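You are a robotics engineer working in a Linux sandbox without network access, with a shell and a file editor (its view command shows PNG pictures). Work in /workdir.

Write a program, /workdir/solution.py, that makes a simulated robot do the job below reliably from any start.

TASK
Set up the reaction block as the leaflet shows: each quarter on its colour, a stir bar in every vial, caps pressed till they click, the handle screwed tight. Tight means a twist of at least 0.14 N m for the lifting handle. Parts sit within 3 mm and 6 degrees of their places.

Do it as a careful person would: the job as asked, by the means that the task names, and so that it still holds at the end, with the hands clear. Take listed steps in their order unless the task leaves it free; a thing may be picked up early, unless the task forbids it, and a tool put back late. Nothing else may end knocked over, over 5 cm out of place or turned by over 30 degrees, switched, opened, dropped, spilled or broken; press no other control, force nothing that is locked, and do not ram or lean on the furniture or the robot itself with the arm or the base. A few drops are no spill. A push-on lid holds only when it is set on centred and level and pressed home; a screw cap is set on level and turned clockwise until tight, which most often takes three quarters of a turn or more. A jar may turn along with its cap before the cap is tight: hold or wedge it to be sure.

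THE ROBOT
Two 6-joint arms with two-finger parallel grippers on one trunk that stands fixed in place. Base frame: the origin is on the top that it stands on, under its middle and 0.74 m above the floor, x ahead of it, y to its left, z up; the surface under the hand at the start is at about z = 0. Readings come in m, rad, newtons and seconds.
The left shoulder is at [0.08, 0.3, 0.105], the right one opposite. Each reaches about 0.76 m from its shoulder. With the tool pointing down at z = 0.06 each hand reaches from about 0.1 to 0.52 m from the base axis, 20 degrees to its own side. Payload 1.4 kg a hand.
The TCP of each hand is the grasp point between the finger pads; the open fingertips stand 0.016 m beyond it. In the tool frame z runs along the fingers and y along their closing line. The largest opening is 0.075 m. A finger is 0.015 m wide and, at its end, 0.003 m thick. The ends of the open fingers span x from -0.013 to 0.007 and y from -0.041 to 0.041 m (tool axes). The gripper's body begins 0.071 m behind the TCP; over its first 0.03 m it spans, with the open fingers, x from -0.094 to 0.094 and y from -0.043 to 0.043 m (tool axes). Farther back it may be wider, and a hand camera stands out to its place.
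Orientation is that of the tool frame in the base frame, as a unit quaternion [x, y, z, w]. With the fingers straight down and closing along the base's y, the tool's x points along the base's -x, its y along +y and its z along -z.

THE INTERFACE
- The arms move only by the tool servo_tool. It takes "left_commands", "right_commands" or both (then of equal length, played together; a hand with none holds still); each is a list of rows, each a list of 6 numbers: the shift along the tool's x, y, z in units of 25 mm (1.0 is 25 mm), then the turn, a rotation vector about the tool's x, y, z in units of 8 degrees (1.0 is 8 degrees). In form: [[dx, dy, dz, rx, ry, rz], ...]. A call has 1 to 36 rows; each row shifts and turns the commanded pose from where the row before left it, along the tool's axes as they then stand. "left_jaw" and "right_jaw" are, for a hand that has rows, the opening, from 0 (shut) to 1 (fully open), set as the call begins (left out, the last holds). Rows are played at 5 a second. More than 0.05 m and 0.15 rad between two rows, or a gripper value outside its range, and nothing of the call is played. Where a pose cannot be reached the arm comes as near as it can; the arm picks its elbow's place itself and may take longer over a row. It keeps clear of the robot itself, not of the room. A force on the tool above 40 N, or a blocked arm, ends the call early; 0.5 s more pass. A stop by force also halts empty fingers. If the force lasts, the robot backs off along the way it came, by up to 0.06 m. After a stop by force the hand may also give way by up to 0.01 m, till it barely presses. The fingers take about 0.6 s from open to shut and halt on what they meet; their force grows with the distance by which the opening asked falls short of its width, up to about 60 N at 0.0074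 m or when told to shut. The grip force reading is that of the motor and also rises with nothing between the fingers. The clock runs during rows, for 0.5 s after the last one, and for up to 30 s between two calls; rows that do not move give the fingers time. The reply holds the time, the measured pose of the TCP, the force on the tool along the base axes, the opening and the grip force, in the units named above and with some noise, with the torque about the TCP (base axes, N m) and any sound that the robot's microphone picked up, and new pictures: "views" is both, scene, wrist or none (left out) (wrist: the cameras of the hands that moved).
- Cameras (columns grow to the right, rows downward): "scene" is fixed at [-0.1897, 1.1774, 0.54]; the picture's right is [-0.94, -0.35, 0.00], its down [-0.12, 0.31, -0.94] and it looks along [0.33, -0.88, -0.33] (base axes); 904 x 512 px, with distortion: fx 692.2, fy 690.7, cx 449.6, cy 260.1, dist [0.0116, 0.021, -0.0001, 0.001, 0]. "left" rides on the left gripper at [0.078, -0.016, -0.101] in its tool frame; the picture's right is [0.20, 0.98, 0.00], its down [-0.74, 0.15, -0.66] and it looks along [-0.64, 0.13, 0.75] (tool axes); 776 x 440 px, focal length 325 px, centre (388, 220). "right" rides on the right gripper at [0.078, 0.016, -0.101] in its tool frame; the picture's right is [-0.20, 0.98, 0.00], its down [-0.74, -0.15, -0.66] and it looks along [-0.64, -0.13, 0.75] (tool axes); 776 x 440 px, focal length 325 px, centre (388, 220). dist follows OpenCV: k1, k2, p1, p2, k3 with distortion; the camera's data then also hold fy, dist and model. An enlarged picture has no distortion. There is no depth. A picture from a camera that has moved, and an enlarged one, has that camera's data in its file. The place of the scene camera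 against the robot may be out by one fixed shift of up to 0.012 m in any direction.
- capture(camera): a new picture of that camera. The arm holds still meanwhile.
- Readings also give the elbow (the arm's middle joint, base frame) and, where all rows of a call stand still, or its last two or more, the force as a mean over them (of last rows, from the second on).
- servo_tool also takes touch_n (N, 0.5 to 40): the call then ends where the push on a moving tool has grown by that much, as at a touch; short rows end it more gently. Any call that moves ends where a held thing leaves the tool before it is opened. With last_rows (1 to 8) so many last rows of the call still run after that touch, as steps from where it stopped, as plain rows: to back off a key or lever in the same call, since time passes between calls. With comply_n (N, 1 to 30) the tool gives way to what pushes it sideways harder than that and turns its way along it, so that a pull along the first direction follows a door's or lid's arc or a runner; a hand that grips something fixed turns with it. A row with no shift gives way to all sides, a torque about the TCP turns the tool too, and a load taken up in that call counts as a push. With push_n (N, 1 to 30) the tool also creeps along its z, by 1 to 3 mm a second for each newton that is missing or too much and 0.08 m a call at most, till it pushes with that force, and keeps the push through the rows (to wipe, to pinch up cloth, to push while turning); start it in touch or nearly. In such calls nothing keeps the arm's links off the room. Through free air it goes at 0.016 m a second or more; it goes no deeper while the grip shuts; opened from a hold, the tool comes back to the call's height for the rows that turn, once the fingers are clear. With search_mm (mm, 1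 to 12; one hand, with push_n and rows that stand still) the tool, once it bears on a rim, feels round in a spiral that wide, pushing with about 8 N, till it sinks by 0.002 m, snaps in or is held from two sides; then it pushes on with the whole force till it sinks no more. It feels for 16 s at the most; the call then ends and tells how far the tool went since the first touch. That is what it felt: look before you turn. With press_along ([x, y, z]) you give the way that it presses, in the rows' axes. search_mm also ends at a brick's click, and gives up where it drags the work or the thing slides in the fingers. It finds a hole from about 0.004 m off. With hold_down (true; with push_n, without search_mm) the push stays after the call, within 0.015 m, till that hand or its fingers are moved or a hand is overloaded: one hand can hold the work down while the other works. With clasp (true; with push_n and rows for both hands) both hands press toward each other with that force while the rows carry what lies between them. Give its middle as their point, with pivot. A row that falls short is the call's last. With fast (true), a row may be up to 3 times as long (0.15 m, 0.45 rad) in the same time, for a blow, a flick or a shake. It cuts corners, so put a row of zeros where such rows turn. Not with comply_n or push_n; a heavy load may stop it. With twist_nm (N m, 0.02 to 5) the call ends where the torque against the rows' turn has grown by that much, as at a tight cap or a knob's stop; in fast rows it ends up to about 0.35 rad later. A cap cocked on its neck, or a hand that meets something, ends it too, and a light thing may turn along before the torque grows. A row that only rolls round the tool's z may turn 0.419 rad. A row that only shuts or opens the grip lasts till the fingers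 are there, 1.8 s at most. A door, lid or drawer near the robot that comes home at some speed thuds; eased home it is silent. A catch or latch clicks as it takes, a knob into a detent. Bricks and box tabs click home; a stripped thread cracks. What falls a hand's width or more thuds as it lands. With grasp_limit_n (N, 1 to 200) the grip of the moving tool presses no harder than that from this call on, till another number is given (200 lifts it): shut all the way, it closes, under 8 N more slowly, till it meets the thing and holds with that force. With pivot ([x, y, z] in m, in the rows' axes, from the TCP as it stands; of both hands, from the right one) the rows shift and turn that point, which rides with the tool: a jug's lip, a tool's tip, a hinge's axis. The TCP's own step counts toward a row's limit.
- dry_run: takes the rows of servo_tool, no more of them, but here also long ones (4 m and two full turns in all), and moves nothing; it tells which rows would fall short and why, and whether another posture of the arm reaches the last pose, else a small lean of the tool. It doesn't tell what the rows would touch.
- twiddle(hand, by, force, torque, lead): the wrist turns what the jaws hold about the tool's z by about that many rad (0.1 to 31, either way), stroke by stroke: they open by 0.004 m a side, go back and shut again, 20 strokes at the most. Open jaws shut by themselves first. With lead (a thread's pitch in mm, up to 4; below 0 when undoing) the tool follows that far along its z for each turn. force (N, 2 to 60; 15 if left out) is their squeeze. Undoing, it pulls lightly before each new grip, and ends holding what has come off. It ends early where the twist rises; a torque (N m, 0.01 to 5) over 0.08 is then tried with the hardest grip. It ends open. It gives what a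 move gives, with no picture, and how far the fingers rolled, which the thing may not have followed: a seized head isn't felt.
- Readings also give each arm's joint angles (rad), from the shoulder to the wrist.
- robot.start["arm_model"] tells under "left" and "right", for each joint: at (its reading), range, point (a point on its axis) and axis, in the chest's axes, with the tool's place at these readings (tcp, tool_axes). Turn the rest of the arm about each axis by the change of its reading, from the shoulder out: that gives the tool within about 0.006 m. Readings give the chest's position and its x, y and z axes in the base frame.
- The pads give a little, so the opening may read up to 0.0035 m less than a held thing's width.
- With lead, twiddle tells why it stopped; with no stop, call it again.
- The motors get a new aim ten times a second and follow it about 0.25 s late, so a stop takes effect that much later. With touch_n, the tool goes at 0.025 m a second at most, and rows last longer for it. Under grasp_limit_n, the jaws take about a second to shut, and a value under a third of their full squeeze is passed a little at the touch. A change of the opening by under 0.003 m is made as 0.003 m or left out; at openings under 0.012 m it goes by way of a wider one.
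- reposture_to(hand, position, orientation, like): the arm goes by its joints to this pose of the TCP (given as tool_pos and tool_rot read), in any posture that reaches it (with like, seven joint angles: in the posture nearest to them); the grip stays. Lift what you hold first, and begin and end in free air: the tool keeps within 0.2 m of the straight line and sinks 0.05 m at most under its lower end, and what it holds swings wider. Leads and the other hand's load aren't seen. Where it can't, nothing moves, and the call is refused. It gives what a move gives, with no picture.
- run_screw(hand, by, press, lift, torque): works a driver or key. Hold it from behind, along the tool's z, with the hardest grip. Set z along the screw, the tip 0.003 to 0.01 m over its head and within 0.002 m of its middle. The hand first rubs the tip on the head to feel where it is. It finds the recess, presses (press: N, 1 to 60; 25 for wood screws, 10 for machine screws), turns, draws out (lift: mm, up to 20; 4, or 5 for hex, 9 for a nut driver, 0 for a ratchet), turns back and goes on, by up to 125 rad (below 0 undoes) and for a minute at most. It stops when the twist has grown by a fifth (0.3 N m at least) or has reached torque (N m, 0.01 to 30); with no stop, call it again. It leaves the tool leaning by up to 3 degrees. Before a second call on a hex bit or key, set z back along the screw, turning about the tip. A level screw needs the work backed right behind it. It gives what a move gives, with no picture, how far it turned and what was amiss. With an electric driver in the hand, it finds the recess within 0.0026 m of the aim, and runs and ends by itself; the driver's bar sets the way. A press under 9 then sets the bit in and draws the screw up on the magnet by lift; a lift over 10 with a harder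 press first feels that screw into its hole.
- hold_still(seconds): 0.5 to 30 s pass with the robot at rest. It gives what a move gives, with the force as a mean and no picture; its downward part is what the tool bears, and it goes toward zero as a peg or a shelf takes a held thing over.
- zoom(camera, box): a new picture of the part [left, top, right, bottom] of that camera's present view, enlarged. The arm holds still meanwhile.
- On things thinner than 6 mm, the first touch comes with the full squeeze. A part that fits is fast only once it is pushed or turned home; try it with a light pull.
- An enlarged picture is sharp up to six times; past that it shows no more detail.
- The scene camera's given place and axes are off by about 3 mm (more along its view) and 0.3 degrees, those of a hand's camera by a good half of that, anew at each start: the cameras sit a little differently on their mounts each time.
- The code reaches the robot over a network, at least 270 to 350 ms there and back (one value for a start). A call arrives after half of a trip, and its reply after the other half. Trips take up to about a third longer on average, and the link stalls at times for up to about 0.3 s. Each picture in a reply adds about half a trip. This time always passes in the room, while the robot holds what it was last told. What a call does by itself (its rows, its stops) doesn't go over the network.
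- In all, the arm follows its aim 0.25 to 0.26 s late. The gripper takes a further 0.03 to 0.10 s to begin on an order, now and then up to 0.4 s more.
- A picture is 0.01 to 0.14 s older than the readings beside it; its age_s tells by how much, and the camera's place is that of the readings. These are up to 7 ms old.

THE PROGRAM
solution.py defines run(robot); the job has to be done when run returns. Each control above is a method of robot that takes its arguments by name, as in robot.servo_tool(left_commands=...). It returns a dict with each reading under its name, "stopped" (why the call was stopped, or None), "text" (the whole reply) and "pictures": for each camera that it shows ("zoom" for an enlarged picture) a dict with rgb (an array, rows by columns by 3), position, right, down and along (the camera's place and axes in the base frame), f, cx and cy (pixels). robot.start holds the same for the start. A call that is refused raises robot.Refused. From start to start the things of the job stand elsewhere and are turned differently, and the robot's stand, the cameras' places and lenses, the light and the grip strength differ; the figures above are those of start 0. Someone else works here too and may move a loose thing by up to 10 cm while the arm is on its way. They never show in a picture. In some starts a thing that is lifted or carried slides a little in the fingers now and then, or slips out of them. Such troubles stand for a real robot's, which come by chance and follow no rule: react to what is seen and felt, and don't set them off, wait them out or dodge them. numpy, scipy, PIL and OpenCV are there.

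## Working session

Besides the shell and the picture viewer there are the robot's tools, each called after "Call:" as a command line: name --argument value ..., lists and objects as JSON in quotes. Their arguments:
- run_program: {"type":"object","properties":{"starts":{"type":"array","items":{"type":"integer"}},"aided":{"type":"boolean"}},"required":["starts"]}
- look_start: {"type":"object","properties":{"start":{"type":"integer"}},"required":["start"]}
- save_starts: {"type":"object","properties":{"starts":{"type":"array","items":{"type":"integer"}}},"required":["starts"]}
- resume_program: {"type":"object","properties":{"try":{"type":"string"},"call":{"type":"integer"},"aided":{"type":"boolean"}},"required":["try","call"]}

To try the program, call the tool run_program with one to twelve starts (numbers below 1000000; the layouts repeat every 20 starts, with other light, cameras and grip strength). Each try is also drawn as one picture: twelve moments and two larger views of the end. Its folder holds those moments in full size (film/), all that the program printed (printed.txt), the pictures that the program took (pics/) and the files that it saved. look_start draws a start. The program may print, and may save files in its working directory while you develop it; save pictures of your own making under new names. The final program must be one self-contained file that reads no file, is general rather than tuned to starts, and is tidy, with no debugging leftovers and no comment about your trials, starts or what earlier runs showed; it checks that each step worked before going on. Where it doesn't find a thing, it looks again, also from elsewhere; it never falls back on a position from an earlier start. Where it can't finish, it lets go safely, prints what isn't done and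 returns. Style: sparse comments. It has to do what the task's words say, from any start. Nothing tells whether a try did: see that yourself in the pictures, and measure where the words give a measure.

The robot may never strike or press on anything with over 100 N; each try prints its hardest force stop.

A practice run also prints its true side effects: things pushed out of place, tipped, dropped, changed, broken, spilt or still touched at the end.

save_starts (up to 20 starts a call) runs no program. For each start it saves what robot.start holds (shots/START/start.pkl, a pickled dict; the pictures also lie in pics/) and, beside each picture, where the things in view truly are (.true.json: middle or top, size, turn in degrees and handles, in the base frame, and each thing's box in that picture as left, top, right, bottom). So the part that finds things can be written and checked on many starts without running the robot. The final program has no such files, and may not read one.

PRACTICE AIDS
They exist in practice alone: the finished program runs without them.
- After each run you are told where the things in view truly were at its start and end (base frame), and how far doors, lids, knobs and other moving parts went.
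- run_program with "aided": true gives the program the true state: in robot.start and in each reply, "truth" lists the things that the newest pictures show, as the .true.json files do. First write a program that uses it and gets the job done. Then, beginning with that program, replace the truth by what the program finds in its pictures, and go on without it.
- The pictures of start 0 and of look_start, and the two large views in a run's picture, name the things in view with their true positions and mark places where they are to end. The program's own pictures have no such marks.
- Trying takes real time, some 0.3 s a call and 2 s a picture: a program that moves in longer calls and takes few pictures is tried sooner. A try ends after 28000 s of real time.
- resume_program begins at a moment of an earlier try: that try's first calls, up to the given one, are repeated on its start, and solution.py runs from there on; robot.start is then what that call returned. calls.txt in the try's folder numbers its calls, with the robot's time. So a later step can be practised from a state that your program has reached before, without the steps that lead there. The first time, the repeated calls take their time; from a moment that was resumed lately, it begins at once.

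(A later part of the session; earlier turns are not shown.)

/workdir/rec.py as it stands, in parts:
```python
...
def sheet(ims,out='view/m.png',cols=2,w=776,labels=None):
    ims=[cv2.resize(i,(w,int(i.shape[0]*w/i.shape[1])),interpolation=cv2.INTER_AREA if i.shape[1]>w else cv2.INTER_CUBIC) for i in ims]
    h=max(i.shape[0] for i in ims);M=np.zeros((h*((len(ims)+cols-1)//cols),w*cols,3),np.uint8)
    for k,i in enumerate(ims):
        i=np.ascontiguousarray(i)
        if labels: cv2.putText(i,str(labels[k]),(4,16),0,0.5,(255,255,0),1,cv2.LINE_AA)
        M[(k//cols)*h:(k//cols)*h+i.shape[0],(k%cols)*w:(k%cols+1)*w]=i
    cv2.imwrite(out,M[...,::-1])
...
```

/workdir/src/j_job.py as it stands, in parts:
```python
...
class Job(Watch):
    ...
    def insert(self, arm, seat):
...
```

```bash
cd /workdir && cat src/j_job.py
```

```text
class Moved(Trouble):
    pass


class Hopeless(Exception):
    pass


def postures(part):
    """Poses from which to fit a resting part, how far it may lean off each, and their weights. A cap may lie aslant on a board's edge."""
    if not isinstance(part.shape, Cap) or part.T[2, 2] < 0.85:
        return [(part.T, None, 1)]
    leaning = lambda v: pose(part.middle, turn(v)) @ pose(-part.shape.middle)
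    return [(leaning(0 * EZ), DEG, 1.06), (part.T, None, 1)] + [(leaning(v), None, 1) for v in heading(np.arange(5) * 72 * DEG) * 17 * DEG]


class Watch(Cell):
    """Keeps track of the parts: on the table, in the hand and on the holder."""

    def near(self, point, reach):
        return [p for p in self.parts if not isinstance(p.shape, Leaflet) and norm(p.middle - point) < reach + p.shape.bound]

    def stack(self):
        return [self.stirrer] + [seat.part for seats in self.steps.values() for seat in seats if seat.part]

    def marks(self):
        return [p for p in self.stack() if not isinstance(p.shape, Bar)]

    def places(self, shape, centre=None):
        """Where such a part may rest. A stir bar is on its saddle at first, and most likely not if it has to be sought."""
        P = FLOOR_GRID + 0.003 * EZ
        if isinstance(shape, Bar):
            P[:, 2] = self.level[1] + 0.006 if self.level else 0.015
        P = P[P[:, 0] > 0.09 if centre is None else radius(P - centre) < 0.16]
        skip = [p for p in self.parts[2:] if not p.seat] + [p for p in self.fixtures if isinstance(p.shape, Saddle)]
        return P[self.distance(P[:, None] * [1, 1, 0] + 0.013 * EZ, skip, -1) > 0.004]

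    def take_stock(self, views):
        for shape in self.shapes:
            missing = shape.count - sum(p.shape is shape for p in self.parts)
            if missing:
                known = [p for p in self.parts if not isinstance(p.shape, Leaflet)]
                self.parts += detect(shape, views, known, self.places(shape))[:missing]

    def inspect(self, arm, part, earlier=()):
        """Measures a part that is at rest, and the hand against it."""
        view, before = self.look(arm, part.middle + barrel(part.shape.bound + 0.015, [-0.01 * EZ, 0.01 * EZ])), part.T
        views, others, fits = [*earlier, view], [p for p in self.near(part.middle, 0.12) if p is not part], []
        loose = np.array([0.0006, 0.12 * DEG]) * (0.3 + norm(views[0].joints[0] - arm.q))
        for T, lean, bonus in postures(part):
            for v in views:
                v.place(v.expected)
            part.T = part.expected = T
            part.doubt = part.resting_doubt(0.01, lean)
            part.T = shifted(T, best_shift(views[:1], [part], others, 0.014, np.eye(3)[:2], 29)[0])
            if earlier:
                view.nudge(np.r_[-best_shift([view], [part], others, 0.01, view.cam[:3, :2].T)[0], 0, 0, 0])
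            adjust(views, [part], others, 0.003, loose)
            fits.append((closeness(views) * bonus, part.T, view.cam, agreement(view.traces)[0]))
        _, part.T, cam, match = max(fits, key=lambda fit: fit[0])
        part.expected = None
        view.place(cam)
        log('inspect', type(part.shape).__name__, match, change(before, part.T) * 1e3, tr(part))
        shot(view, 'inspect')
        if match < 0.42 or not genuine(part, [view]):
            part.T = before
            self.seek(arm, part)
            raise Moved("a part was not where it had been")
        arm.align(view)
        return view

    def seek(self, arm, part, fell=False):
        """Looks for a part round where it was last seen. One that is not found is struck off the list."""
        views, centre, found = [self.look(arm)], part.middle * [1, 1, 0], None
        others = [p for p in self.near(centre, 0.3) if p is not part]
        for k in range(3):
            q, eyes = self.viewpoints(arm, centre, (0.26, 0.3, 0.34), 0.025, 0.11)
            if not len(q):
                break
            novelty = norm(eyes[:, None] - [v.eye for v in views]).min(1).clip(0, 0.1)
            novelty -= 0.03 * self.dimness(eyes, centre + 0.03 * EZ, [part])
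            for goal in q[np.argsort(0.02 * norm(q - arm.angles) - novelty)[:3]]:
                with contextlib.suppress(Trouble):
                    self.travel(arm, goal)
                    views.append(self.look(arm))
                    break
            if not fell or part.shape.paint == "label":
                found = next(iter(detect(part.shape, views, others, self.places(part.shape, centre))), None)
            if k and not found and part.shape.paint != "label":
                found = fallen(part.shape, views, others, centre)
            log('seek', k, found and (found.middle, np.degrees(tilt_of(found.T)), round(found.match, 2)), REC.truth(found or part))
            shot(views[-1], 'seek')
            if found:
                part.T = found.T
                return True
        self.parts.remove(part)
        return False

    def doubt_grip(self, part, loose=1):
        tool, sway = part.holder.tool, min(part.shape.sway * loose, 6 * DEG)
        doubt = np.diag(np.array([0.002 * loose, 0.001, 0.003 * loose, sway / 2, sway, sway / 2]) ** 2)
        part.doubt = moved_doubt(doubt, tool[:3, :3], part.T[:3, 3] - put(tool, 0.008 * EZ))

    def check_grip(self, view, part, others=()):
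        """Measures the part in the hand. If it fits badly, tries whether it has slid and turned between the pads."""
        if isinstance(part.shape, Bar):
            part.match = part.points = 0
            return
        start, arm = part.local, part.holder
        self.doubt_grip(part)
        adjust([view], [part], others, 0.003)
        best = part.match * part.points * 1.15 + 2, part.match, part.local if part.match > 0.4 else start, part.expected
        if part.match < 0.66 and part.points > 15:
            for angle in np.array([0, -5, 5, -10, 10, -16, 16, -23, 23, -30, 30]) * DEG:
                part.local = pose(0.008 * EZ, about(1, angle)) @ pose(-0.008 * EZ) @ start
                part.T = shifted(part.T, best_shift([view], [part], others, 0.009, arm.tool[:3, [0, 2]].T)[0])
                part.expected = part.local
                self.doubt_grip(part, 2)
                adjust([view], [part], others, 0.002)
                if part.match > max(0.6, best[1] + 0.03 + 0.1 * abs(angle)) and part.match * part.points > best[0]:
                    best = part.match * part.points * 0.9, part.match, part.local, part.local
            log('SLID?', best[1], change(start, best[2]) * 1e3)
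        _, part.match, part.local, part.expected = best
        arm.used = arm.used.moved_to(inv(part.local))

    def align(self, view, reach, loose=()):
        """Measures the hand's camera against what is on the holder, and with that some loose parts."""
        marks, arm = self.marks(), view.arm
        before, load = {p: p.local for p in [*marks, *loose]}, [arm.held] if arm.held else []
        if reach > 0.004:
            view.nudge(np.r_[-best_shift([view], marks, load, 2 * reach)[0], 0, 0, 0])
        adjust([view], [*marks, *loose], load, min(reach, 0.004), (reach * 0.7, 0.4 * DEG))
        match = agreement(t for t in view.traces if t.part in marks)[0]
        log('align', match, 'cam', change(arm.tool, view.tool) * 1e3)
        if match < 0.4:
            shot(view, 'lost')
            for p, local in before.items():
                p.local = local
            self.follow_holder(arm)
            raise Moved("the holder was not where it had been")
        for p in marks[1:]:
            p.seat.confine()
        arm.align(view)

    def look_at_seat(self, arm, seat, part, wide=False):
        if wide or seat.below.part is self.stirrer:
            around = put(self.stirrer.T, RIM * EZ) + barrel(0.08, [0 * EZ])
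        else:
            around = put(seat.T, seat.entry * EZ) + barrel(0.045, [0 * EZ])
        return self.look(arm, np.vstack([around, put(part.T, skin(part.shape))]))

    def register(self, arm, seat, reach, wide=False):
        """Measures the seat and the part in the hand in one picture."""
        view = self.look_at_seat(arm, seat, arm.held, wide)
        self.align(view, reach)
        before, traces = arm.held.local, view.traces  #dbg
        self.check_grip(view, arm.held, self.marks())
        view.traces = view.traces + traces  #dbg
        log('held', arm.held.match, arm.held.points, change(before, arm.held.local) * 1e3, tr(arm.held, seat.below.part))
        shot(view, 'register')

    def follow_holder(self, arm):
        """Looks whether the stirrer has been pushed, and if so where to."""
        centre, stack, marks, load = self.stirrer.T, self.stack(), self.marks(), [arm.held] if arm.held else []
        arm.drift, before, fits = np.zeros(6), {p: p.T for p in stack}, []
        self.withdraw(arm)
        view = self.look_down(arm, put(centre, RIM * EZ), 0.2, stack)
        for T in (centre, holder_guess(view, centre, [p.shape.paint for p in stack])):
            view.update()
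            cam = view.cam
            for p in stack:
                p.T = T @ inv(centre) @ before[p]
            view.nudge(np.r_[-best_shift([view], marks, load, 0.012)[0], 0, 0, 0])
            adjust([view], marks, load, 0.004, (0.005, 1.5 * DEG))
            fits.append((agreement(view.traces)[0] + 0.08 * (T is centre), cam @ inv(view.cam) @ self.stirrer.T))
        match, T = max(fits, key=lambda fit: fit[0])
        T = pose(put(T, RIM * EZ) * [1, 1, 0] + centre[2, 3] * EZ, about(2, yaw_of(T)))
        log('follow holder', [round(f[0], 2) for f in fits], change(centre, T) * 1e3)
        shot(view, 'follow')
        for p in stack:
            p.T = (T @ inv(centre) if match > 0.58 else np.eye(4)) @ before[p]

    def sits(self, view, seat, part):
        """Measures a part that has been let go. Tells whether it rests in its seat."""
        left_at, part.T, part.doubt = part.T, seat.T, doubts(0.0015, 2.5 * DEG, part.shape.spin, 0.003)
        self.align(view, 0.004, [part])
        fits = [(part.match + 0.08, part.points, part.T)]
        leaning = [nudged(seat.T, np.r_[0.004 * EZ, lean]) for lean in [0 * EZ, *heading(np.arange(4) * np.pi / 2) * 5 * DEG]]
        for T in [left_at, *leaning] if part.match < 0.8 else []:
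            part.T, part.doubt = T, doubts(0.003, 5 * DEG, part.shape.spin, 0.003)
            adjust([view], [part], self.marks(), 0.003, (0.0002, 0.05 * DEG))
            fits.append((part.match, part.points, part.T))
        part.match, part.points, part.T = max(fits, key=lambda fit: fit[0])
        off = inv(seat.T) @ part.T
        log('verify', off[:3, 3] * 1e3, np.degrees([tilt_of(off), yaw_of(off)]), [round(f[0], 2) for f in fits], part.points, REC.truth(part))
        shot(view, 'verify')
        low, level, aside = part.shape.seated
        return part.match > 0.5 and part.points > 20 and off[2, 3] < low and tilt_of(off) < level and radius(off[:3, 3]) < aside

    def verify(self, arm, seat, part):
        if self.sits(self.look_at_seat(arm, seat, part), seat, part):
            return True
        if self.sits(self.look_down(arm, put(seat.T, seat.entry * EZ), part.shape.bound + 0.03, [part]), seat, part):
            return True
        if part.match < 0.5:
            self.seek(arm, part, True)
        return False

    def floor_contrast(self, view, vial):
        """How uneven the vial's floor looks through its mouth."""
        P = grid(np.arange(-10, 11) * 1e-3, np.arange(-10, 11) * 1e-3, [0.004])
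        eye = put(inv(vial.T), view.eye)
        P = put(vial.T, P[(radius(P) < 0.0095) & (radius(P + (eye - P) * (Vial.height - 0.004) / eye[2]) < 0.0115)])
        P = P[view.open_at(view.pixel(P)) & ~hidden(P, view.eye, [(p.shape, p.T) for p in self.marks() if isinstance(p.shape, Handle)])]
        light = tones(view.sample(view.pixel(P), cv2.GaussianBlur(view.smooth, (0, 0), view.f / 800)))[:, 0]
        log('floor points', len(P), np.degrees(np.arccos(unit(eye)[2])))
        return np.ptp(np.percentile(light, [4, 96])) if len(P) > 60 else 0.0

    def verify_bar(self, arm, seat, part):
        """Looks into the vial, and round about if it seems empty."""
        vial = seat.below.part
        part.T = vial.T @ pose(0.005 * EZ)
        view = self.look_down(arm, part.middle, 0.04, [vial, part])
        self.align(view, 0.005)
        contrast = self.floor_contrast(view, vial)
        log('bar', contrast, REC.truth(part))
        shot(view, 'bar')
        if contrast < 0.2:
            if self.seek(arm, part, True):
                return False
            self.parts.append(part)
        return True

    def judge(self, seat):
        """Looks whether the part that was let go over the seat is in it."""
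        part = seat.candidate
        arm = min(self.arms, key=lambda arm: norm(arm.tool[:3, 3] - seat.T[:3, 3]))
        seated = (self.verify_bar if isinstance(part.shape, Bar) else self.verify)(arm, seat, part)
        seat.candidate = None
        if not seated:
            raise Trouble("a part did not come to rest in its seat")
        seat.take(part)


class Job(Watch):
    def prepare(self):
        self.find_stirrer()
        self.learn_arms()
        self.parts.append(find_leaflet(self.views, self.stirrer) or Part(Leaflet(), pose(self.stirrer.T[:3, 3] + 0.14 * EX)))
        self.steps = leaflet_steps(self.stirrer)
        shapes = dict.fromkeys(seat.shape for seats in self.steps.values() for seat in seats)
        self.shapes = sorted(shapes, key=lambda shape: (shape.paint == "label", isinstance(shape, (Probe, Bar))))
        self.take_stock(self.views)
        self.level = level_map(self.views, [p for p in self.parts if p.shape.paint != "label" and p is not self.parts[1]])
        for part in self.parts:
            if isinstance(part.shape, (Probe, Handle)):
                self.fixtures.append(Part(Post(0.006, 0.03 if isinstance(part.shape, Probe) else 0.014), pose(part.T[:3, 3])))
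            if isinstance(part.shape, Bar):
                self.fixtures.append(Part(Saddle(), pose(part.middle * [1, 1, 0], about(2, yaw_of(part.T)))))
            log('found', type(part.shape).__name__, part.middle * 1e3, np.degrees(tilt_of(part.T)))
        self.ground = 0.012

    def take(self, part, move):
        arm, grip, shape, tcp = move.arm, move.grip, part.shape, np.zeros(3)
        arm.drift, start, twist, rise = np.zeros(6), part.middle, inv(part.T) @ move.source, source(part).rise
        grasp = lambda back: shifted(part.T @ twist @ grip.T, (part.T @ twist)[:3, :3] @ grip.back * back)
        arm.aim = grasp(0)

        def inspect(*earlier):
            view = self.inspect(arm, part, earlier)
            if differ(arm.aim, grasp(0), 0.006, 5 * DEG):
                station = source(part)
                station.poses = (part.T @ twist)[None]
                if norm(start - part.middle) > 0.015 or rate(self, arm, part, station, [grip])[0][0] > move.cost + 1.5:
                    raise Moved("a part had shifted")
            return view

        views = [inspect()] if self.approach(arm, grasp(HOVER), part.middle, grip.opening) else []
< truncated lines 279-298 >
...(grip.opening)
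            arm.glide(grasp(HOVER))
            raise Trouble("the grip failed")
        part.T = arm.tool @ pose(off * [1, 0, 1]) @ inv(grip.T)
        part.hand_to(arm)
        arm.held, arm.held_gap, arm.used, part.tried = part, arm.gap, grip, None
        arm.glide(shifted(arm.tool, rise * (part.T[:3, 2] if isinstance(shape, Probe) and part.T[2, 2] > 0.9 else EZ)))

    def release(self, arm):
        part, grip = arm.held, arm.used
        back = part.T[:3, :3] @ grip.back
        part.hand_to(None)
        arm.held = None
        arm.grip(grip.opening)
        arm.glide(shifted(arm.tool, back * HOVER))

    def holding(self, arm, station):
        """The best pose for the part in the hand at that station."""
        cost, poses = rate(self, arm, arm.held, station, [arm.used])
        if not np.isfinite(cost[0]):
            raise Trouble("the place is out of reach with this grip")
        arm.aim = poses[0] @ arm.used.T
        return poses[0]

    def weigh_up(self, arm):
        view = self.look(arm, arm.held.middle + barrel(arm.held.shape.bound + 0.015, [-0.01 * EZ, 0.01 * EZ]))
        self.check_grip(view, arm.held, [p for p in self.near(arm.held.middle, 0.1) if p is not arm.held])
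        log('in hand', arm.held.match, arm.held.points, tr(arm.held))
        shot(view, 'in hand')

    def put_down(self, arm, station):
        part, T = arm.held, self.holding(arm, station)
        self.travel(arm, inverse(arm.base, shifted(T, station.rise * EZ) @ inv(part.local)))
        self.weigh_up(arm)
        T = self.holding(arm, station)
        self.travel(arm, inverse(arm.base, shifted(T, station.rise * EZ) @ inv(part.local)))
        arm.glide(shifted(T, 0.008 * EZ) @ inv(part.local))
        for depth in (0.003, 0.006, 0.009):
            goal = shifted(T, -depth * EZ) @ inv(part.local)
            arm.glide(goal, 0.004, free=False)
            log('put down', depth, arm.miss(goal, np.zeros(3)) * 1e3, arm.wrench)
            if arm.miss(goal, np.zeros(3))[2] > 0.003:
                break
        arm.relax()
        self.release(arm)
        part.T = station.after.poses[0]

    def empty(self, arm):
        """Puts down what the hand holds."""
        part = arm.held
        spots = self.free_spots([part])
        stations = rests(part.shape, spots, 0) + rests(part.shape, spots, 180) * (not isinstance(part.shape, Bar))
        costs = [rate(self, arm, part, s, [arm.used])[0][0] + 6 * ramp(s.after.poses[0, 2, 2], 1, 0.9) + 2 * (s.after is not s)
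                 for s in stations]
        if not np.isfinite(min(costs, default=np.inf)):
            raise Trouble("there is no place to put a part down")
        self.put_down(arm, stations[np.argmin(costs)])

    def recover(self, arm, seat):
        """Looks for the part that the hand has lost. One lost over its seat may have dropped into it."""
        part = arm.held
        part.hand_to(None)
        arm.held, part.tried = None, seat
        log('LOST', type(part.shape).__name__, part.middle * 1e3)
        if part.astray() and not isinstance(part.shape, (Cap, Handle)):
            seat.candidate = part
        else:
            part.T = shifted(part.T, min(0, 0.003 - underside(part.shape, part.T)) * EZ)
        arm.grip(arm.used.opening)
        self.withdraw(arm)
        if not seat.candidate:
            self.seek(arm, part, True)

    def line_up(self, arm, seat, aside):
        """Brings the part in the hand over its seat. Returns the tool's pose for each height of the part above that."""
        part, station = arm.held, seat.station()
        goal = self.first_stroke(arm, station) if isinstance(seat.shape, Handle) else self.holding(arm, station)
        spin = pose(part.shape.bias * EX) @ inv(seat.T) @ goal
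        offset = aside.real * np.cross(arm.aim[:3, 1], EZ) + aside.imag * arm.aim[:3, 1] * [1, 1, 0]
        over = lambda height: shifted(seat.T @ spin, height * EZ + offset) @ inv(part.local)
        planned = over(station.rise)
        if self.approach(arm, planned, put(self.stirrer.T, RIM * EZ)):
            self.register(arm, seat, 0.006, True)
        for k, height in enumerate([station.rise] + [seat.entry + 0.004] * 3):
            if differ(planned, over(station.rise), 0.012, 7 * DEG):
                raise Moved("the part slid in the fingers")
            if not k:
                self.travel(arm, inverse(arm.base, over(height)))
            arm.settle(over(height), part.local[:3, 3], 0.0015, 2)
            before = arm.miss(over(height), part.local[:3, 3])
            self.register(arm, seat, 0.002 if k else 0.005)
            miss = arm.miss(over(height), part.local[:3, 3])
            log('line up', k, miss * 1e3, np.degrees(change(arm.tool, over(height))[3:]))
            if k and norm(miss - before) < 0.001:
                break
        arm.settle(over(height), part.local[:3, 3], 0.0007, 5)
        return over

    def sink(self, arm, over, height, push=0):
        """Lowers the part to that height, and stirs it about if it catches. Returns the height that it has got to."""
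        reached = lambda: arm.miss(over(0), arm.held.local[:3, 3])[2]
        arm.glide(over(height), 0.005, free=False, push=push)
        for size in (0.0015, 0.003):
            log('sink', height, arm.miss(over(0), arm.held.local[:3, 3]) * 1e3, arm.wrench)
            if reached() > height + 0.003:
                ring = heading(np.arange(13) * np.pi / 4) * size * ramp(np.arange(13), 12, 9)[:, None]
                path = inverse(arm.base, np.array([shifted(over(reached()), d) for d in ring]))
                arm.follow(path, 0.004, free=False, push=min((reached() - height) / 0.003, 2.5))
                arm.glide(over(height), 0.005, free=False, push=push)
            else:
                break
        return reached()

    def lower(self, arm, seat, over):
        """Brings the part into the mouth of its seat, and on as far as the fingers can follow. Tells whether it is in."""
        shape, early, inside = seat.shape, arm.used.early, seat.entry - 0.003
        if isinstance(shape, Bar):
            arm.settle(over(0), arm.held.local[:3, 3])
            log('bar over', arm.miss(over(0), arm.held.local[:3, 3]) * 1e3)
            return norm(arm.miss(over(0), arm.held.local[:3, 3])) < 0.003
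        height = self.sink(arm, over, max(seat.entry - shape.lead, early))
        if early + 0.002 < height < inside and shape.fall:
            height = self.sink(arm, over, early, 0.7)
        log('lowered', height)
        return height < min(inside, shape.fall or 1)

    def enter(self, arm, seat, aside=0):
        """Brings the part into its seat. Each new attempt aims a little otherwise: ahead of the hand, or (imaginary) to its side."""
        for attempt, shift in enumerate([0, 1, -1, 1j, -1j, 0, 2, 1 + 1j, 1 - 1j][:9 if isinstance(seat.shape, (Handle, Probe)) else 4]):
            try:
                over = self.line_up(arm, seat, aside + 0.0009 * shift)
                if self.lower(arm, seat, over):
                    arm.held.tried = seat
                    return over
                arm.glide(over(seat.station().rise), free=False)
                if attempt:
                    raise Trouble("a part caught on its seat")
            except Moved:
                log('TROUBLE', sys.exc_info()[1])
                continue
            except Trouble:
                log('TROUBLE', sys.exc_info()[1])
                arm.failed.append(arm.aim)
                self.withdraw(arm)
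                self.weigh_up(arm)
        raise Trouble("a part did not go in")

    def insert(self, arm, seat):
        part = arm.held
        if isinstance(part.shape, Cap):
            self.click_on(arm, seat)
        elif isinstance(part.shape, Handle):
            self.screw(arm, self.enter(arm, seat, 0.001))
        else:
            self.enter(arm, seat)
            if not isinstance(part.shape, Bar):
                arm.relax()
            seat.candidate = part
        self.release(arm)
        if not seat.candidate:
            seat.take(part)

    def press(self, arm, over, clicks):
        """Bears straight down, harder and harder till it clicks, and steers against the hand's sliding aside."""
        point, steer = arm.held.local[:3, 3], np.zeros(6)
        height = lambda: arm.miss(over(0), point)[2]
        for force in (4, 7, 10, 13, 16, 20, 24, 28):
            if self.clicks > clicks or height() < -0.009:
                break
            q = inverse(arm.base, over(height()))
            arm.bear(arm.motor_angles(q), arm.give(q, force * DOWN, point) + force * steer)
            steer += 0.6 * (inverse(arm.base, over(height())) - arm.angles) / max(force, 6)
            log('press', force, arm.miss(over(0), point) * 1e3, np.degrees(change(over(0), arm.tool)[3:]), arm.wrench, arm.gap)
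        arm.relax()

    def click_on(self, arm, seat):
        """Presses the cap on. One that does not click is lifted off, and tried again a little to either side."""
        clicks = self.clicks
        for aside in (0, 0, 0.0025, -0.0025):
            over = self.enter(arm, seat, aside)
            self.press(arm, over, clicks)
            if self.clicks > clicks:
                return
            log('TROUBLE no click')
            arm.glide(over(seat.station().rise), free=False)
        raise Trouble("a cap did not click")

    def strokes(self, arm, T, local):
        """Turns of the handle, running clockwise, over the widest range that is free."""
        angles = np.arange(180, -181, -5) * DEG
        tools = T @ pose(R=about(2, angles)) @ inv(local)
        q = inverse(arm.base, tools)
        good = (arm.leeway(q) > 0.04) & (abs(q[:, 4]) < 0.7)
        good[good] = self.clearance(arm, q[good], arm.used.opening, skip=[arm.held]) > 0.004
        runs = [list(run) for ok, run in itertools.groupby(range(len(q)), good.__getitem__) if ok]
        return angles[min(runs, key=lambda run: abs(np.array(run) - 36).min())] if runs else angles[36:37]

    def first_stroke(self, arm, station):
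        T = self.holding(arm, station)
        angles = self.strokes(arm, T, arm.held.local)
        station.poses = T @ pose(R=about(2, angles[angles < max(61 * DEG, angles[-1] + DEG)][:6]))
        return self.holding(arm, station)

    def screw(self, arm, over):
        """Turns the handle, stroke by stroke, till the twist stops it twice running, the second time with a fresh grip."""
        local, T = arm.held.local, over(0) @ arm.held.local
        angles = self.strokes(arm, T, local)
        turned = lambda: yaw_of(inv(T) @ arm.held.T)
        path = lambda angles: inverse(arm.base, shifted(T, 0.002 * EZ) @ pose(R=about(2, angles)) @ inv(local))
        stroke, total, stalls = angles[angles < max(1e-3, angles[-1] + DEG)][:28], 0, 0
        log('strokes', np.degrees(angles[[0, -1]]), arm.held.T[:3, 3] * 1e3)
        while total < 50 and stalls < 5:
            arm.follow(path(stroke), 0.012 if stalls else 0.025, free=False, push=1, twist_nm=0.2)
            gain = stroke[0] - turned()
            stalls = ((stalls if gain < 20 * DEG else 0) + 1) * ("torque" in (arm.stopped or ""))
            total += max(gain, 0.3)
            log('stroke', total / 2 / np.pi, np.degrees(gain), (arm.held.T - T)[:3, 3] * 1e3, arm.wrench, arm.gap)
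            if stalls > 1 and total > 5 * np.pi:
                return arm.relax()
            stroke = angles[max(0, abs(angles).argmin() - 8):][:28]
            arm.grip(arm.used.opening)
            arm.follow(path(np.linspace(turned(), stroke[0], 20)))
            arm.grip(0, grasp_limit_n=Handle.squeeze)
        self.release(arm)
        raise Hopeless("the handle jammed on its thread") if stalls else Trouble("the handle did not get tight")

    def fetch(self, seat):
        """Takes a part for the seat, and brings it there or to a place on the way."""
        loose = lambda: [p for p in self.parts if p.shape is seat.shape and not p.seat]
        for aside in (14, -14):
            if not loose():
                self.survey(aside)
                self.take_stock(self.views)
        if not loose():
            raise Hopeless("a part was not found")
        part, move = plan(self, [p for p in loose() if p.astray()] or loose(), seat.station())
        log('PLAN', type(seat.shape).__name__, seat.shape.paint, move.cost, move.arm.name, part.middle * 1e3, 'tilt', np.degrees(np.arccos(-move.grip.T[2, 2])),
            '' if move.station.final else 'relay', move.station.poses[0][:3, 3] * 1e3)
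        if not np.isfinite(move.cost):
            if part.astray() and part.shape.fall:
                seat.candidate = part
            else:
                self.seek(min(self.arms, key=lambda arm: norm(arm.base - part.middle)), part, True)
            raise Trouble("a part is out of reach")
        self.take(part, move)
        if move.station.final:
            self.insert(move.arm, seat)
        else:
            self.put_down(move.arm, move.station)

    def fill(self, seat):
        failure = "a part could not be seated"
        holding = lambda: next((arm for arm in self.arms if arm.held), None)
        for _ in range(20):
            try:
                try:
                    if holding():
                        self.empty(holding())
                    elif not seat.candidate:
                        self.fetch(seat)
                except Slipped:
                    self.recover(holding(), seat)
                if seat.candidate:
                    self.judge(seat)
            except Trouble as trouble:
                failure = trouble
                log('TROUBLE', trouble)
                for arm in self.arms:
                    if arm.aim is not None and not isinstance(trouble, Moved):
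                        arm.failed.append(arm.aim)
            for arm in self.arms:
                arm.aim = None
            if seat.part:
                return
        raise Hopeless(failure)

    def work(self):
        self.prepare()
        for seats in self.steps.values():
            while not all(seat.part for seat in seats):
                checkpoint(self)
                self.fill(hardest(self, [seat for seat in seats if not seat.part]))

    def stand_down(self):
        """Leaves both hands empty and clear of the work."""
        for arm in self.arms:
            for step in (self.empty, self.empty, self.release):
                with contextlib.suppress(Trouble, Slipped):
                    if arm.held:
                        step(arm)
        for arm in self.arms:
            with contextlib.suppress(Trouble):
                self.park(arm)


def run(robot):
    job = Job(robot)
    try:
        job.work()
    except Exception as reason:
        log(traceback.format_exc())
        undone = [name for name, seats in job.steps.items() if not all(seat.part for seat in seats)]
        print(f"Stopped: {reason}. Not done: {', '.join(undone) or 'any of the steps'}.")
    job.stand_down()
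```

```bash
cd /workdir && ls runs/022_start73/pics | grep png | tr '\n' ' ' | cut -c1-4000; echo; ls runs/022_start84/pics | grep png | tr '\n' ' ' | cut -c1-2800; echo; sed -n 300,310p runs/022_start84/calls.txt; cat rec.py | head -40
```

```text
000_left.png 000_right.png 000_scene.png 002_left.png 005_left.png 007_left.png 010_left.png 012_left.png 015_left.png 017_left.png 020_left.png 022_right.png 025_right.png 027_right.png 030_right.png 032_right.png 035_right.png 037_right.png 040_right.png 043_left.png 046_zoom.png 050_zoom.png 053_zoom.png 055_zoom.png 059_right.png 062_zoom.png 066_zoom.png 069_zoom.png 072_zoom.png 076_zoom.png 078_zoom.png 089_zoom.png 093_zoom.png 095_zoom.png 1004_zoom.png 1007_zoom.png 1008_zoom.png 1017_zoom.png 1019_zoom.png 1034_zoom.png 1037_zoom.png 1047_zoom.png 1055_zoom.png 1064_zoom.png 1066_zoom.png 1074_zoom.png 1075_zoom.png 1084_zoom.png 1086_zoom.png 108_zoom.png 1100_zoom.png 1101_zoom.png 110_zoom.png 1114_zoom.png 1123_zoom.png 112_zoom.png 1132_zoom.png 1135_zoom.png 1147_zoom.png 1149_zoom.png 1156_zoom.png 1157_zoom.png 1172_zoom.png 1174_zoom.png 1181_zoom.png 1189_zoom.png 1197_zoom.png 1200_zoom.png 1201_zoom.png 1209_zoom.png 1210_zoom.png 121_zoom.png 1222_zoom.png 1224_zoom.png 1235_zoom.png 1237_zoom.png 1244_zoom.png 125_zoom.png 127_zoom.png 135_zoom.png 137_zoom.png 139_zoom.png 146_zoom.png 149_zoom.png 151_zoom.png 154_zoom.png 165_zoom.png 167_zoom.png 170_zoom.png 179_zoom.png 181_zoom.png 191_zoom.png 193_zoom.png 195_zoom.png 202_zoom.png 205_zoom.png 207_zoom.png 218_zoom.png 220_zoom.png 222_zoom.png 230_zoom.png 232_zoom.png 290_zoom.png 292_zoom.png 299_zoom.png 303_zoom.png 304_zoom.png 316_zoom.png 319_zoom.png 321_zoom.png 329_zoom.png 331_zoom.png 345_zoom.png 348_zoom.png 350_zoom.png 357_zoom.png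 360_zoom.png 364_zoom.png 367_zoom.png 368_zoom.png 377_zoom.png 379_zoom.png 381_zoom.png 389_zoom.png 391_zoom.png 394_zoom.png 407_zoom.png 410_zoom.png 413_zoom.png 421_zoom.png 423_zoom.png 425_zoom.png 430_zoom.png 433_zoom.png 435_zoom.png 442_zoom.png 444_zoom.png 445_zoom.png 453_zoom.png 456_zoom.png 458_zoom.png 465_zoom.png 467_zoom.png 469_zoom.png 477_zoom.png 479_zoom.png 481_zoom.png 489_zoom.png 491_zoom.png 492_zoom.png 503_zoom.png 506_zoom.png 508_zoom.png 519_zoom.png 523_zoom.png 526_zoom.png 543_zoom.png 545_zoom.png 552_zoom.png 554_zoom.png 555_zoom.png 571_zoom.png 573_zoom.png 581_zoom.png 583_zoom.png 585_zoom.png 597_zoom.png 600_zoom.png 610_zoom.png 612_zoom.png 621_zoom.png 622_zoom.png 635_zoom.png 645_zoom.png 647_zoom.png 654_zoom.png 656_zoom.png 674_zoom.png 677_zoom.png 689_zoom.png 692_zoom.png 699_zoom.png 701_zoom.png 713_zoom.png 722_zoom.png 731_zoom.png 734_zoom.png 747_zoom.png 748_zoom.png 758_zoom.png 760_zoom.png 768_zoom.png 769_zoom.png 781_zoom.png 789_zoom.png 795_zoom.png 797_zoom.png 807_zoom.png 809_zoom.png 818_zoom.png 821_zoom.png 831_zoom.png 834_zoom.png 844_zoom.png 853_zoom.png 862_zoom.png 864_zoom.png 876_zoom.png 878_zoom.png 889_zoom.png 891_zoom.png 904_zoom.png 907_zoom.png 919_zoom.png 927_zoom.png 935_zoom.png 937_zoom.png 946_zoom.png 947_zoom.png 956_zoom.png 958_zoom.png 966_zoom.png 967_zoom.png 976_zoom.png 985_zoom.png 994_zoom.png 996_zoom.png 

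000_left.png 000_right.png 000_scene.png 002_left.png 005_left.png 007_left.png 010_left.png 012_left.png 015_left.png 017_left.png 020_left.png 022_right.png 025_right.png 027_right.png 030_right.png 032_right.png 035_right.png 037_right.png 040_right.png 043_left.png 046_zoom.png 049_zoom.png 052_zoom.png 055_zoom.png 059_right.png 062_zoom.png 065_zoom.png 068_zoom.png 071_zoom.png 075_zoom.png 077_zoom.png 084_zoom.png 089_zoom.png 090_zoom.png 103_zoom.png 106_zoom.png 108_zoom.png 116_zoom.png 126_zoom.png 132_zoom.png 135_zoom.png 138_zoom.png 141_zoom.png 142_zoom.png 152_zoom.png 154_zoom.png 165_zoom.png 168_zoom.png 171_zoom.png 174_zoom.png 181_zoom.png 183_zoom.png 185_zoom.png 192_zoom.png 194_zoom.png 197_zoom.png 199_zoom.png 202_zoom.png 215_zoom.png 218_zoom.png 220_zoom.png 226_zoom.png 236_zoom.png 245_zoom.png 247_zoom.png 252_zoom.png 254_zoom.png 256_zoom.png 264_zoom.png 265_zoom.png 332_zoom.png 334_zoom.png 342_zoom.png 345_zoom.png 348_zoom.png 351_zoom.png 354_zoom.png 358_zoom.png 361_zoom.png 362_zoom.png 365_zoom.png 377_zoom.png 379_zoom.png 380_right.png 383_right.png 385_right.png 387_right.png 389_zoom.png 391_zoom.png 397_zoom.png 407_zoom.png 409_zoom.png 415_zoom.png 419_zoom.png 423_zoom.png 426_zoom.png 429_zoom.png 445_zoom.png 448_zoom.png 452_zoom.png 455_zoom.png 470_zoom.png 473_zoom.png 476_zoom.png 483_zoom.png 487_zoom.png 490_zoom.png 493_zoom.png 496_zoom.png 511_zoom.png 514_zoom.png 516_zoom.png 519_zoom.png 527_zoom.png 537_zoom.png 538_left.png 540_left.png 542_zoom.png 544_zoom.png 556_zoom.png 559_zoom.png 569_zoom.png 572_zoom.png 574_zoom.png 582_zoom.png 590_zoom.png 596_zoom.png 599_zoom.png 601_zoom.png 610_zoom.png 613_left.png 615_left.png 617_left.png 619_left.png 621_left.png 623_left.png 625_left.png 627_left.png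 630_right.png 632_right.png 634_right.png 636_right.png 639_right.png 641_right.png 643_right.png 645_right.png 648_left.png 650_left.png 652_left.png 654_left.png 656_left.png 658_left.png 660_left.png 662_left.png 664_right.png 666_right.png 668_right.png 670_right.png 673_right.png 675_right.png 677_right.png 679_right.png 

300 692.6 s servo_tool
301 692.9 s zoom
302 695.6 s servo_tool
303 696.8 s servo_tool
304 697.1 s zoom
305 699.1 s servo_tool
306 700.3 s servo_tool
307 700.6 s zoom
308 702.5 s servo_tool
309 703.8 s servo_tool
310 704.1 s zoom
import pickle, cv2, numpy as np
def load(d):
    out=[]
    with open(d+'/rec.pkl','rb') as f:
        while True:
            try: out.append(pickle.load(f))
            except (EOFError,pickle.UnpicklingError): break
    return out
def rgb(p): return cv2.imdecode(p['png'],1)[...,::-1].copy()
def sheet(ims,out='view/m.png',cols=2,w=776,labels=None):
    ims=[cv2.resize(i,(w,int(i.shape[0]*w/i.shape[1])),interpolation=cv2.INTER_AREA if i.shape[1]>w else cv2.INTER_CUBIC) for i in ims]
    h=max(i.shape[0] for i in ims);M=np.zeros((h*((len(ims)+cols-1)//cols),w*cols,3),np.uint8)
    for k,i in enumerate(ims):
        i=np.ascontiguousarray(i)
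        if labels: cv2.putText(i,str(labels[k]),(4,16),0,0.5,(255,255,0),1,cv2.LINE_AA)
        M[(k//cols)*h:(k//cols)*h+i.shape[0],(k%cols)*w:(k%cols+1)*w]=i
    cv2.imwrite(out,M[...,::-1])
if __name__=='__main__':
    import sys
    R=load(sys.argv[1]);ims=[];lab=[]
    for a in sys.argv[4:]:
        for n in (range(int(a.split('-')[0]),int(a.split('-')[1])+1) if '-' in a else [int(a)]):
            for c,p in R[n][4].items(): ims.append(rgb(p));lab.append('%d %s'%(n,c))
    sheet(ims,cols=int(sys.argv[2]),w=int(sys.argv[3]),labels=lab)
```

View /workdir/runs/022_start84/film.png

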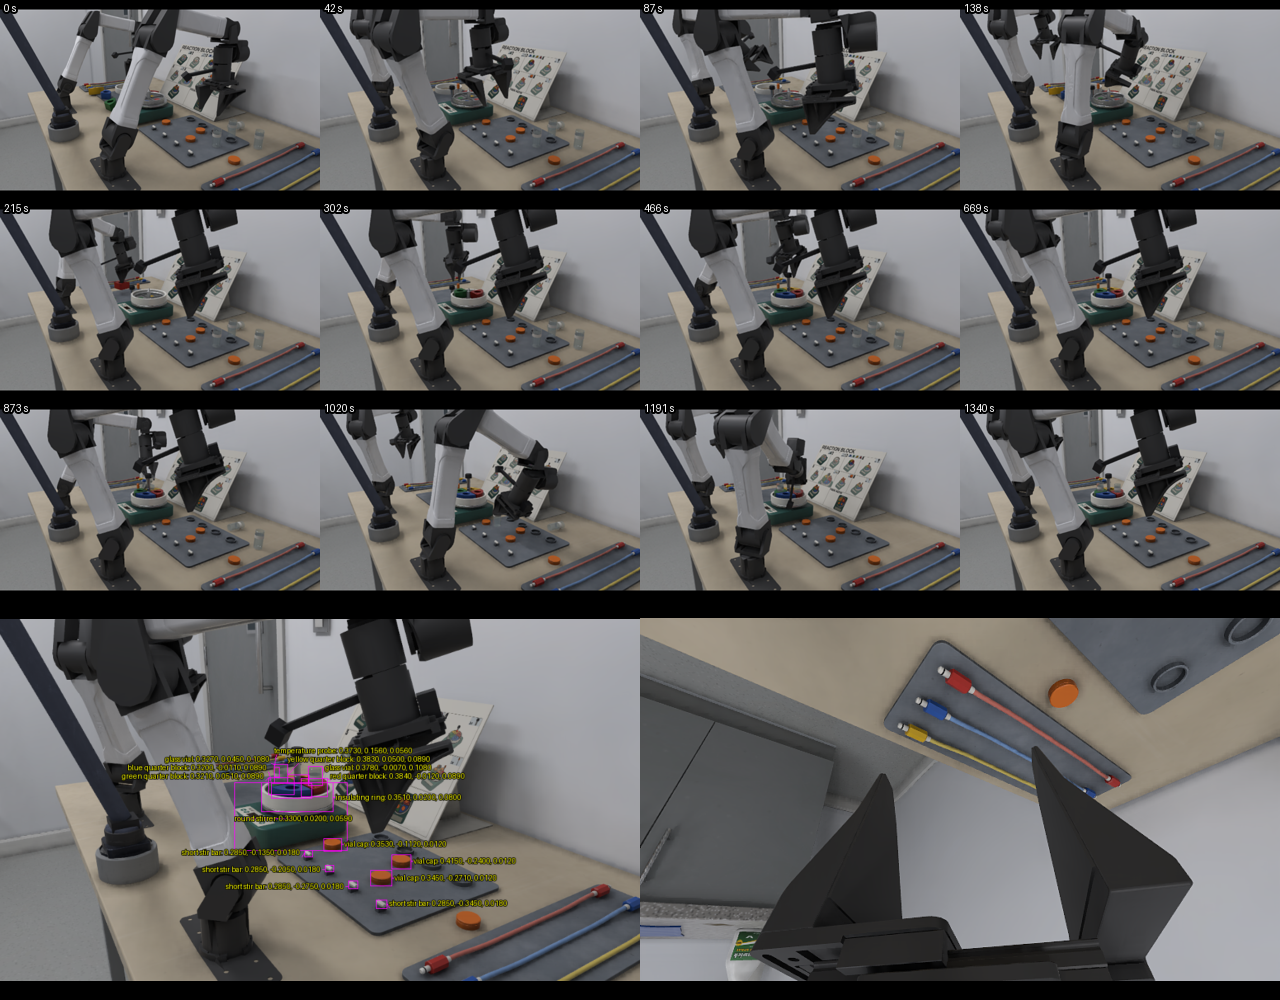

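View /workdir/runs/022_start73/film.png

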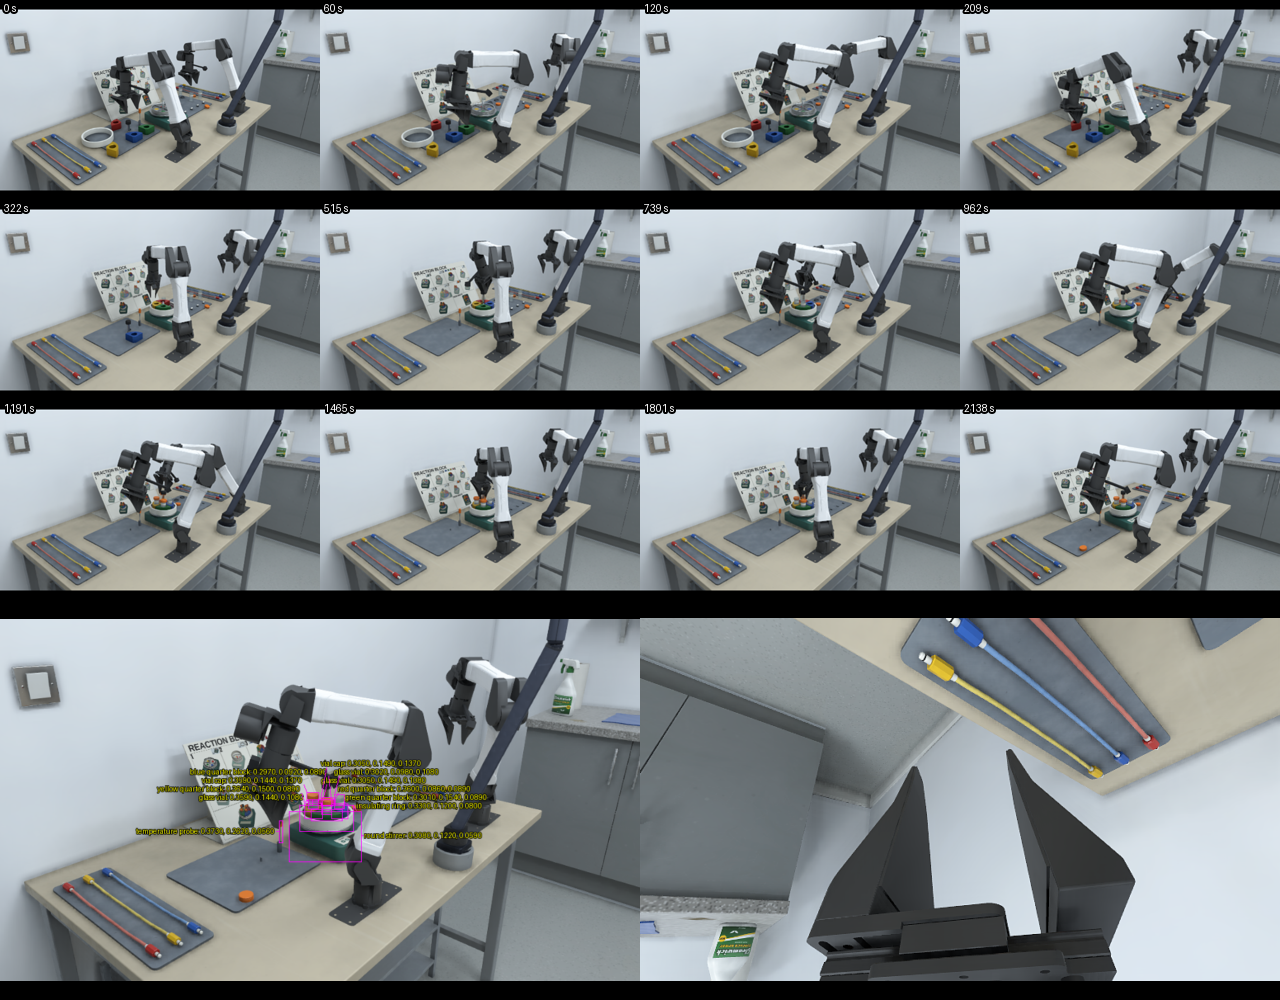

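```bash
cd /workdir && cat > dev/mp.py <<'E'
import sys,glob,cv2
sys.path.insert(0,'/workdir')
import rec
d,cols,w=sys.argv[1],int(sys.argv[2]),int(sys.argv[3])
fs=sorted(glob.glob('/workdir/runs/%s/pics/*.png'%d),key=lambda f:int(f.split('/')[-1].split('_')[0]))
num=lambda f:int(f.split('/')[-1].split('_')[0])
sel=[]
for a in sys.argv[4:]:
    lo,hi=(a.split('-')*2)[:2] if '-' in a else (a,a)
    sel+=[f for f in fs if int(lo)<=num(f)<=int(hi)]
rec.sheet([cv2.imread(f)[...,::-1] for f in sel],'/workdir/view/m.png',cols,w,[f.split('/')[-1] for f in sel])
print(len(sel))
E
python3 dev/mp.py 022_start84 6 300 332-455 && cp view/m.png view/m1.png && python3 dev/mp.py 022_start84 6 300 470-613
```

```text
31
30
```

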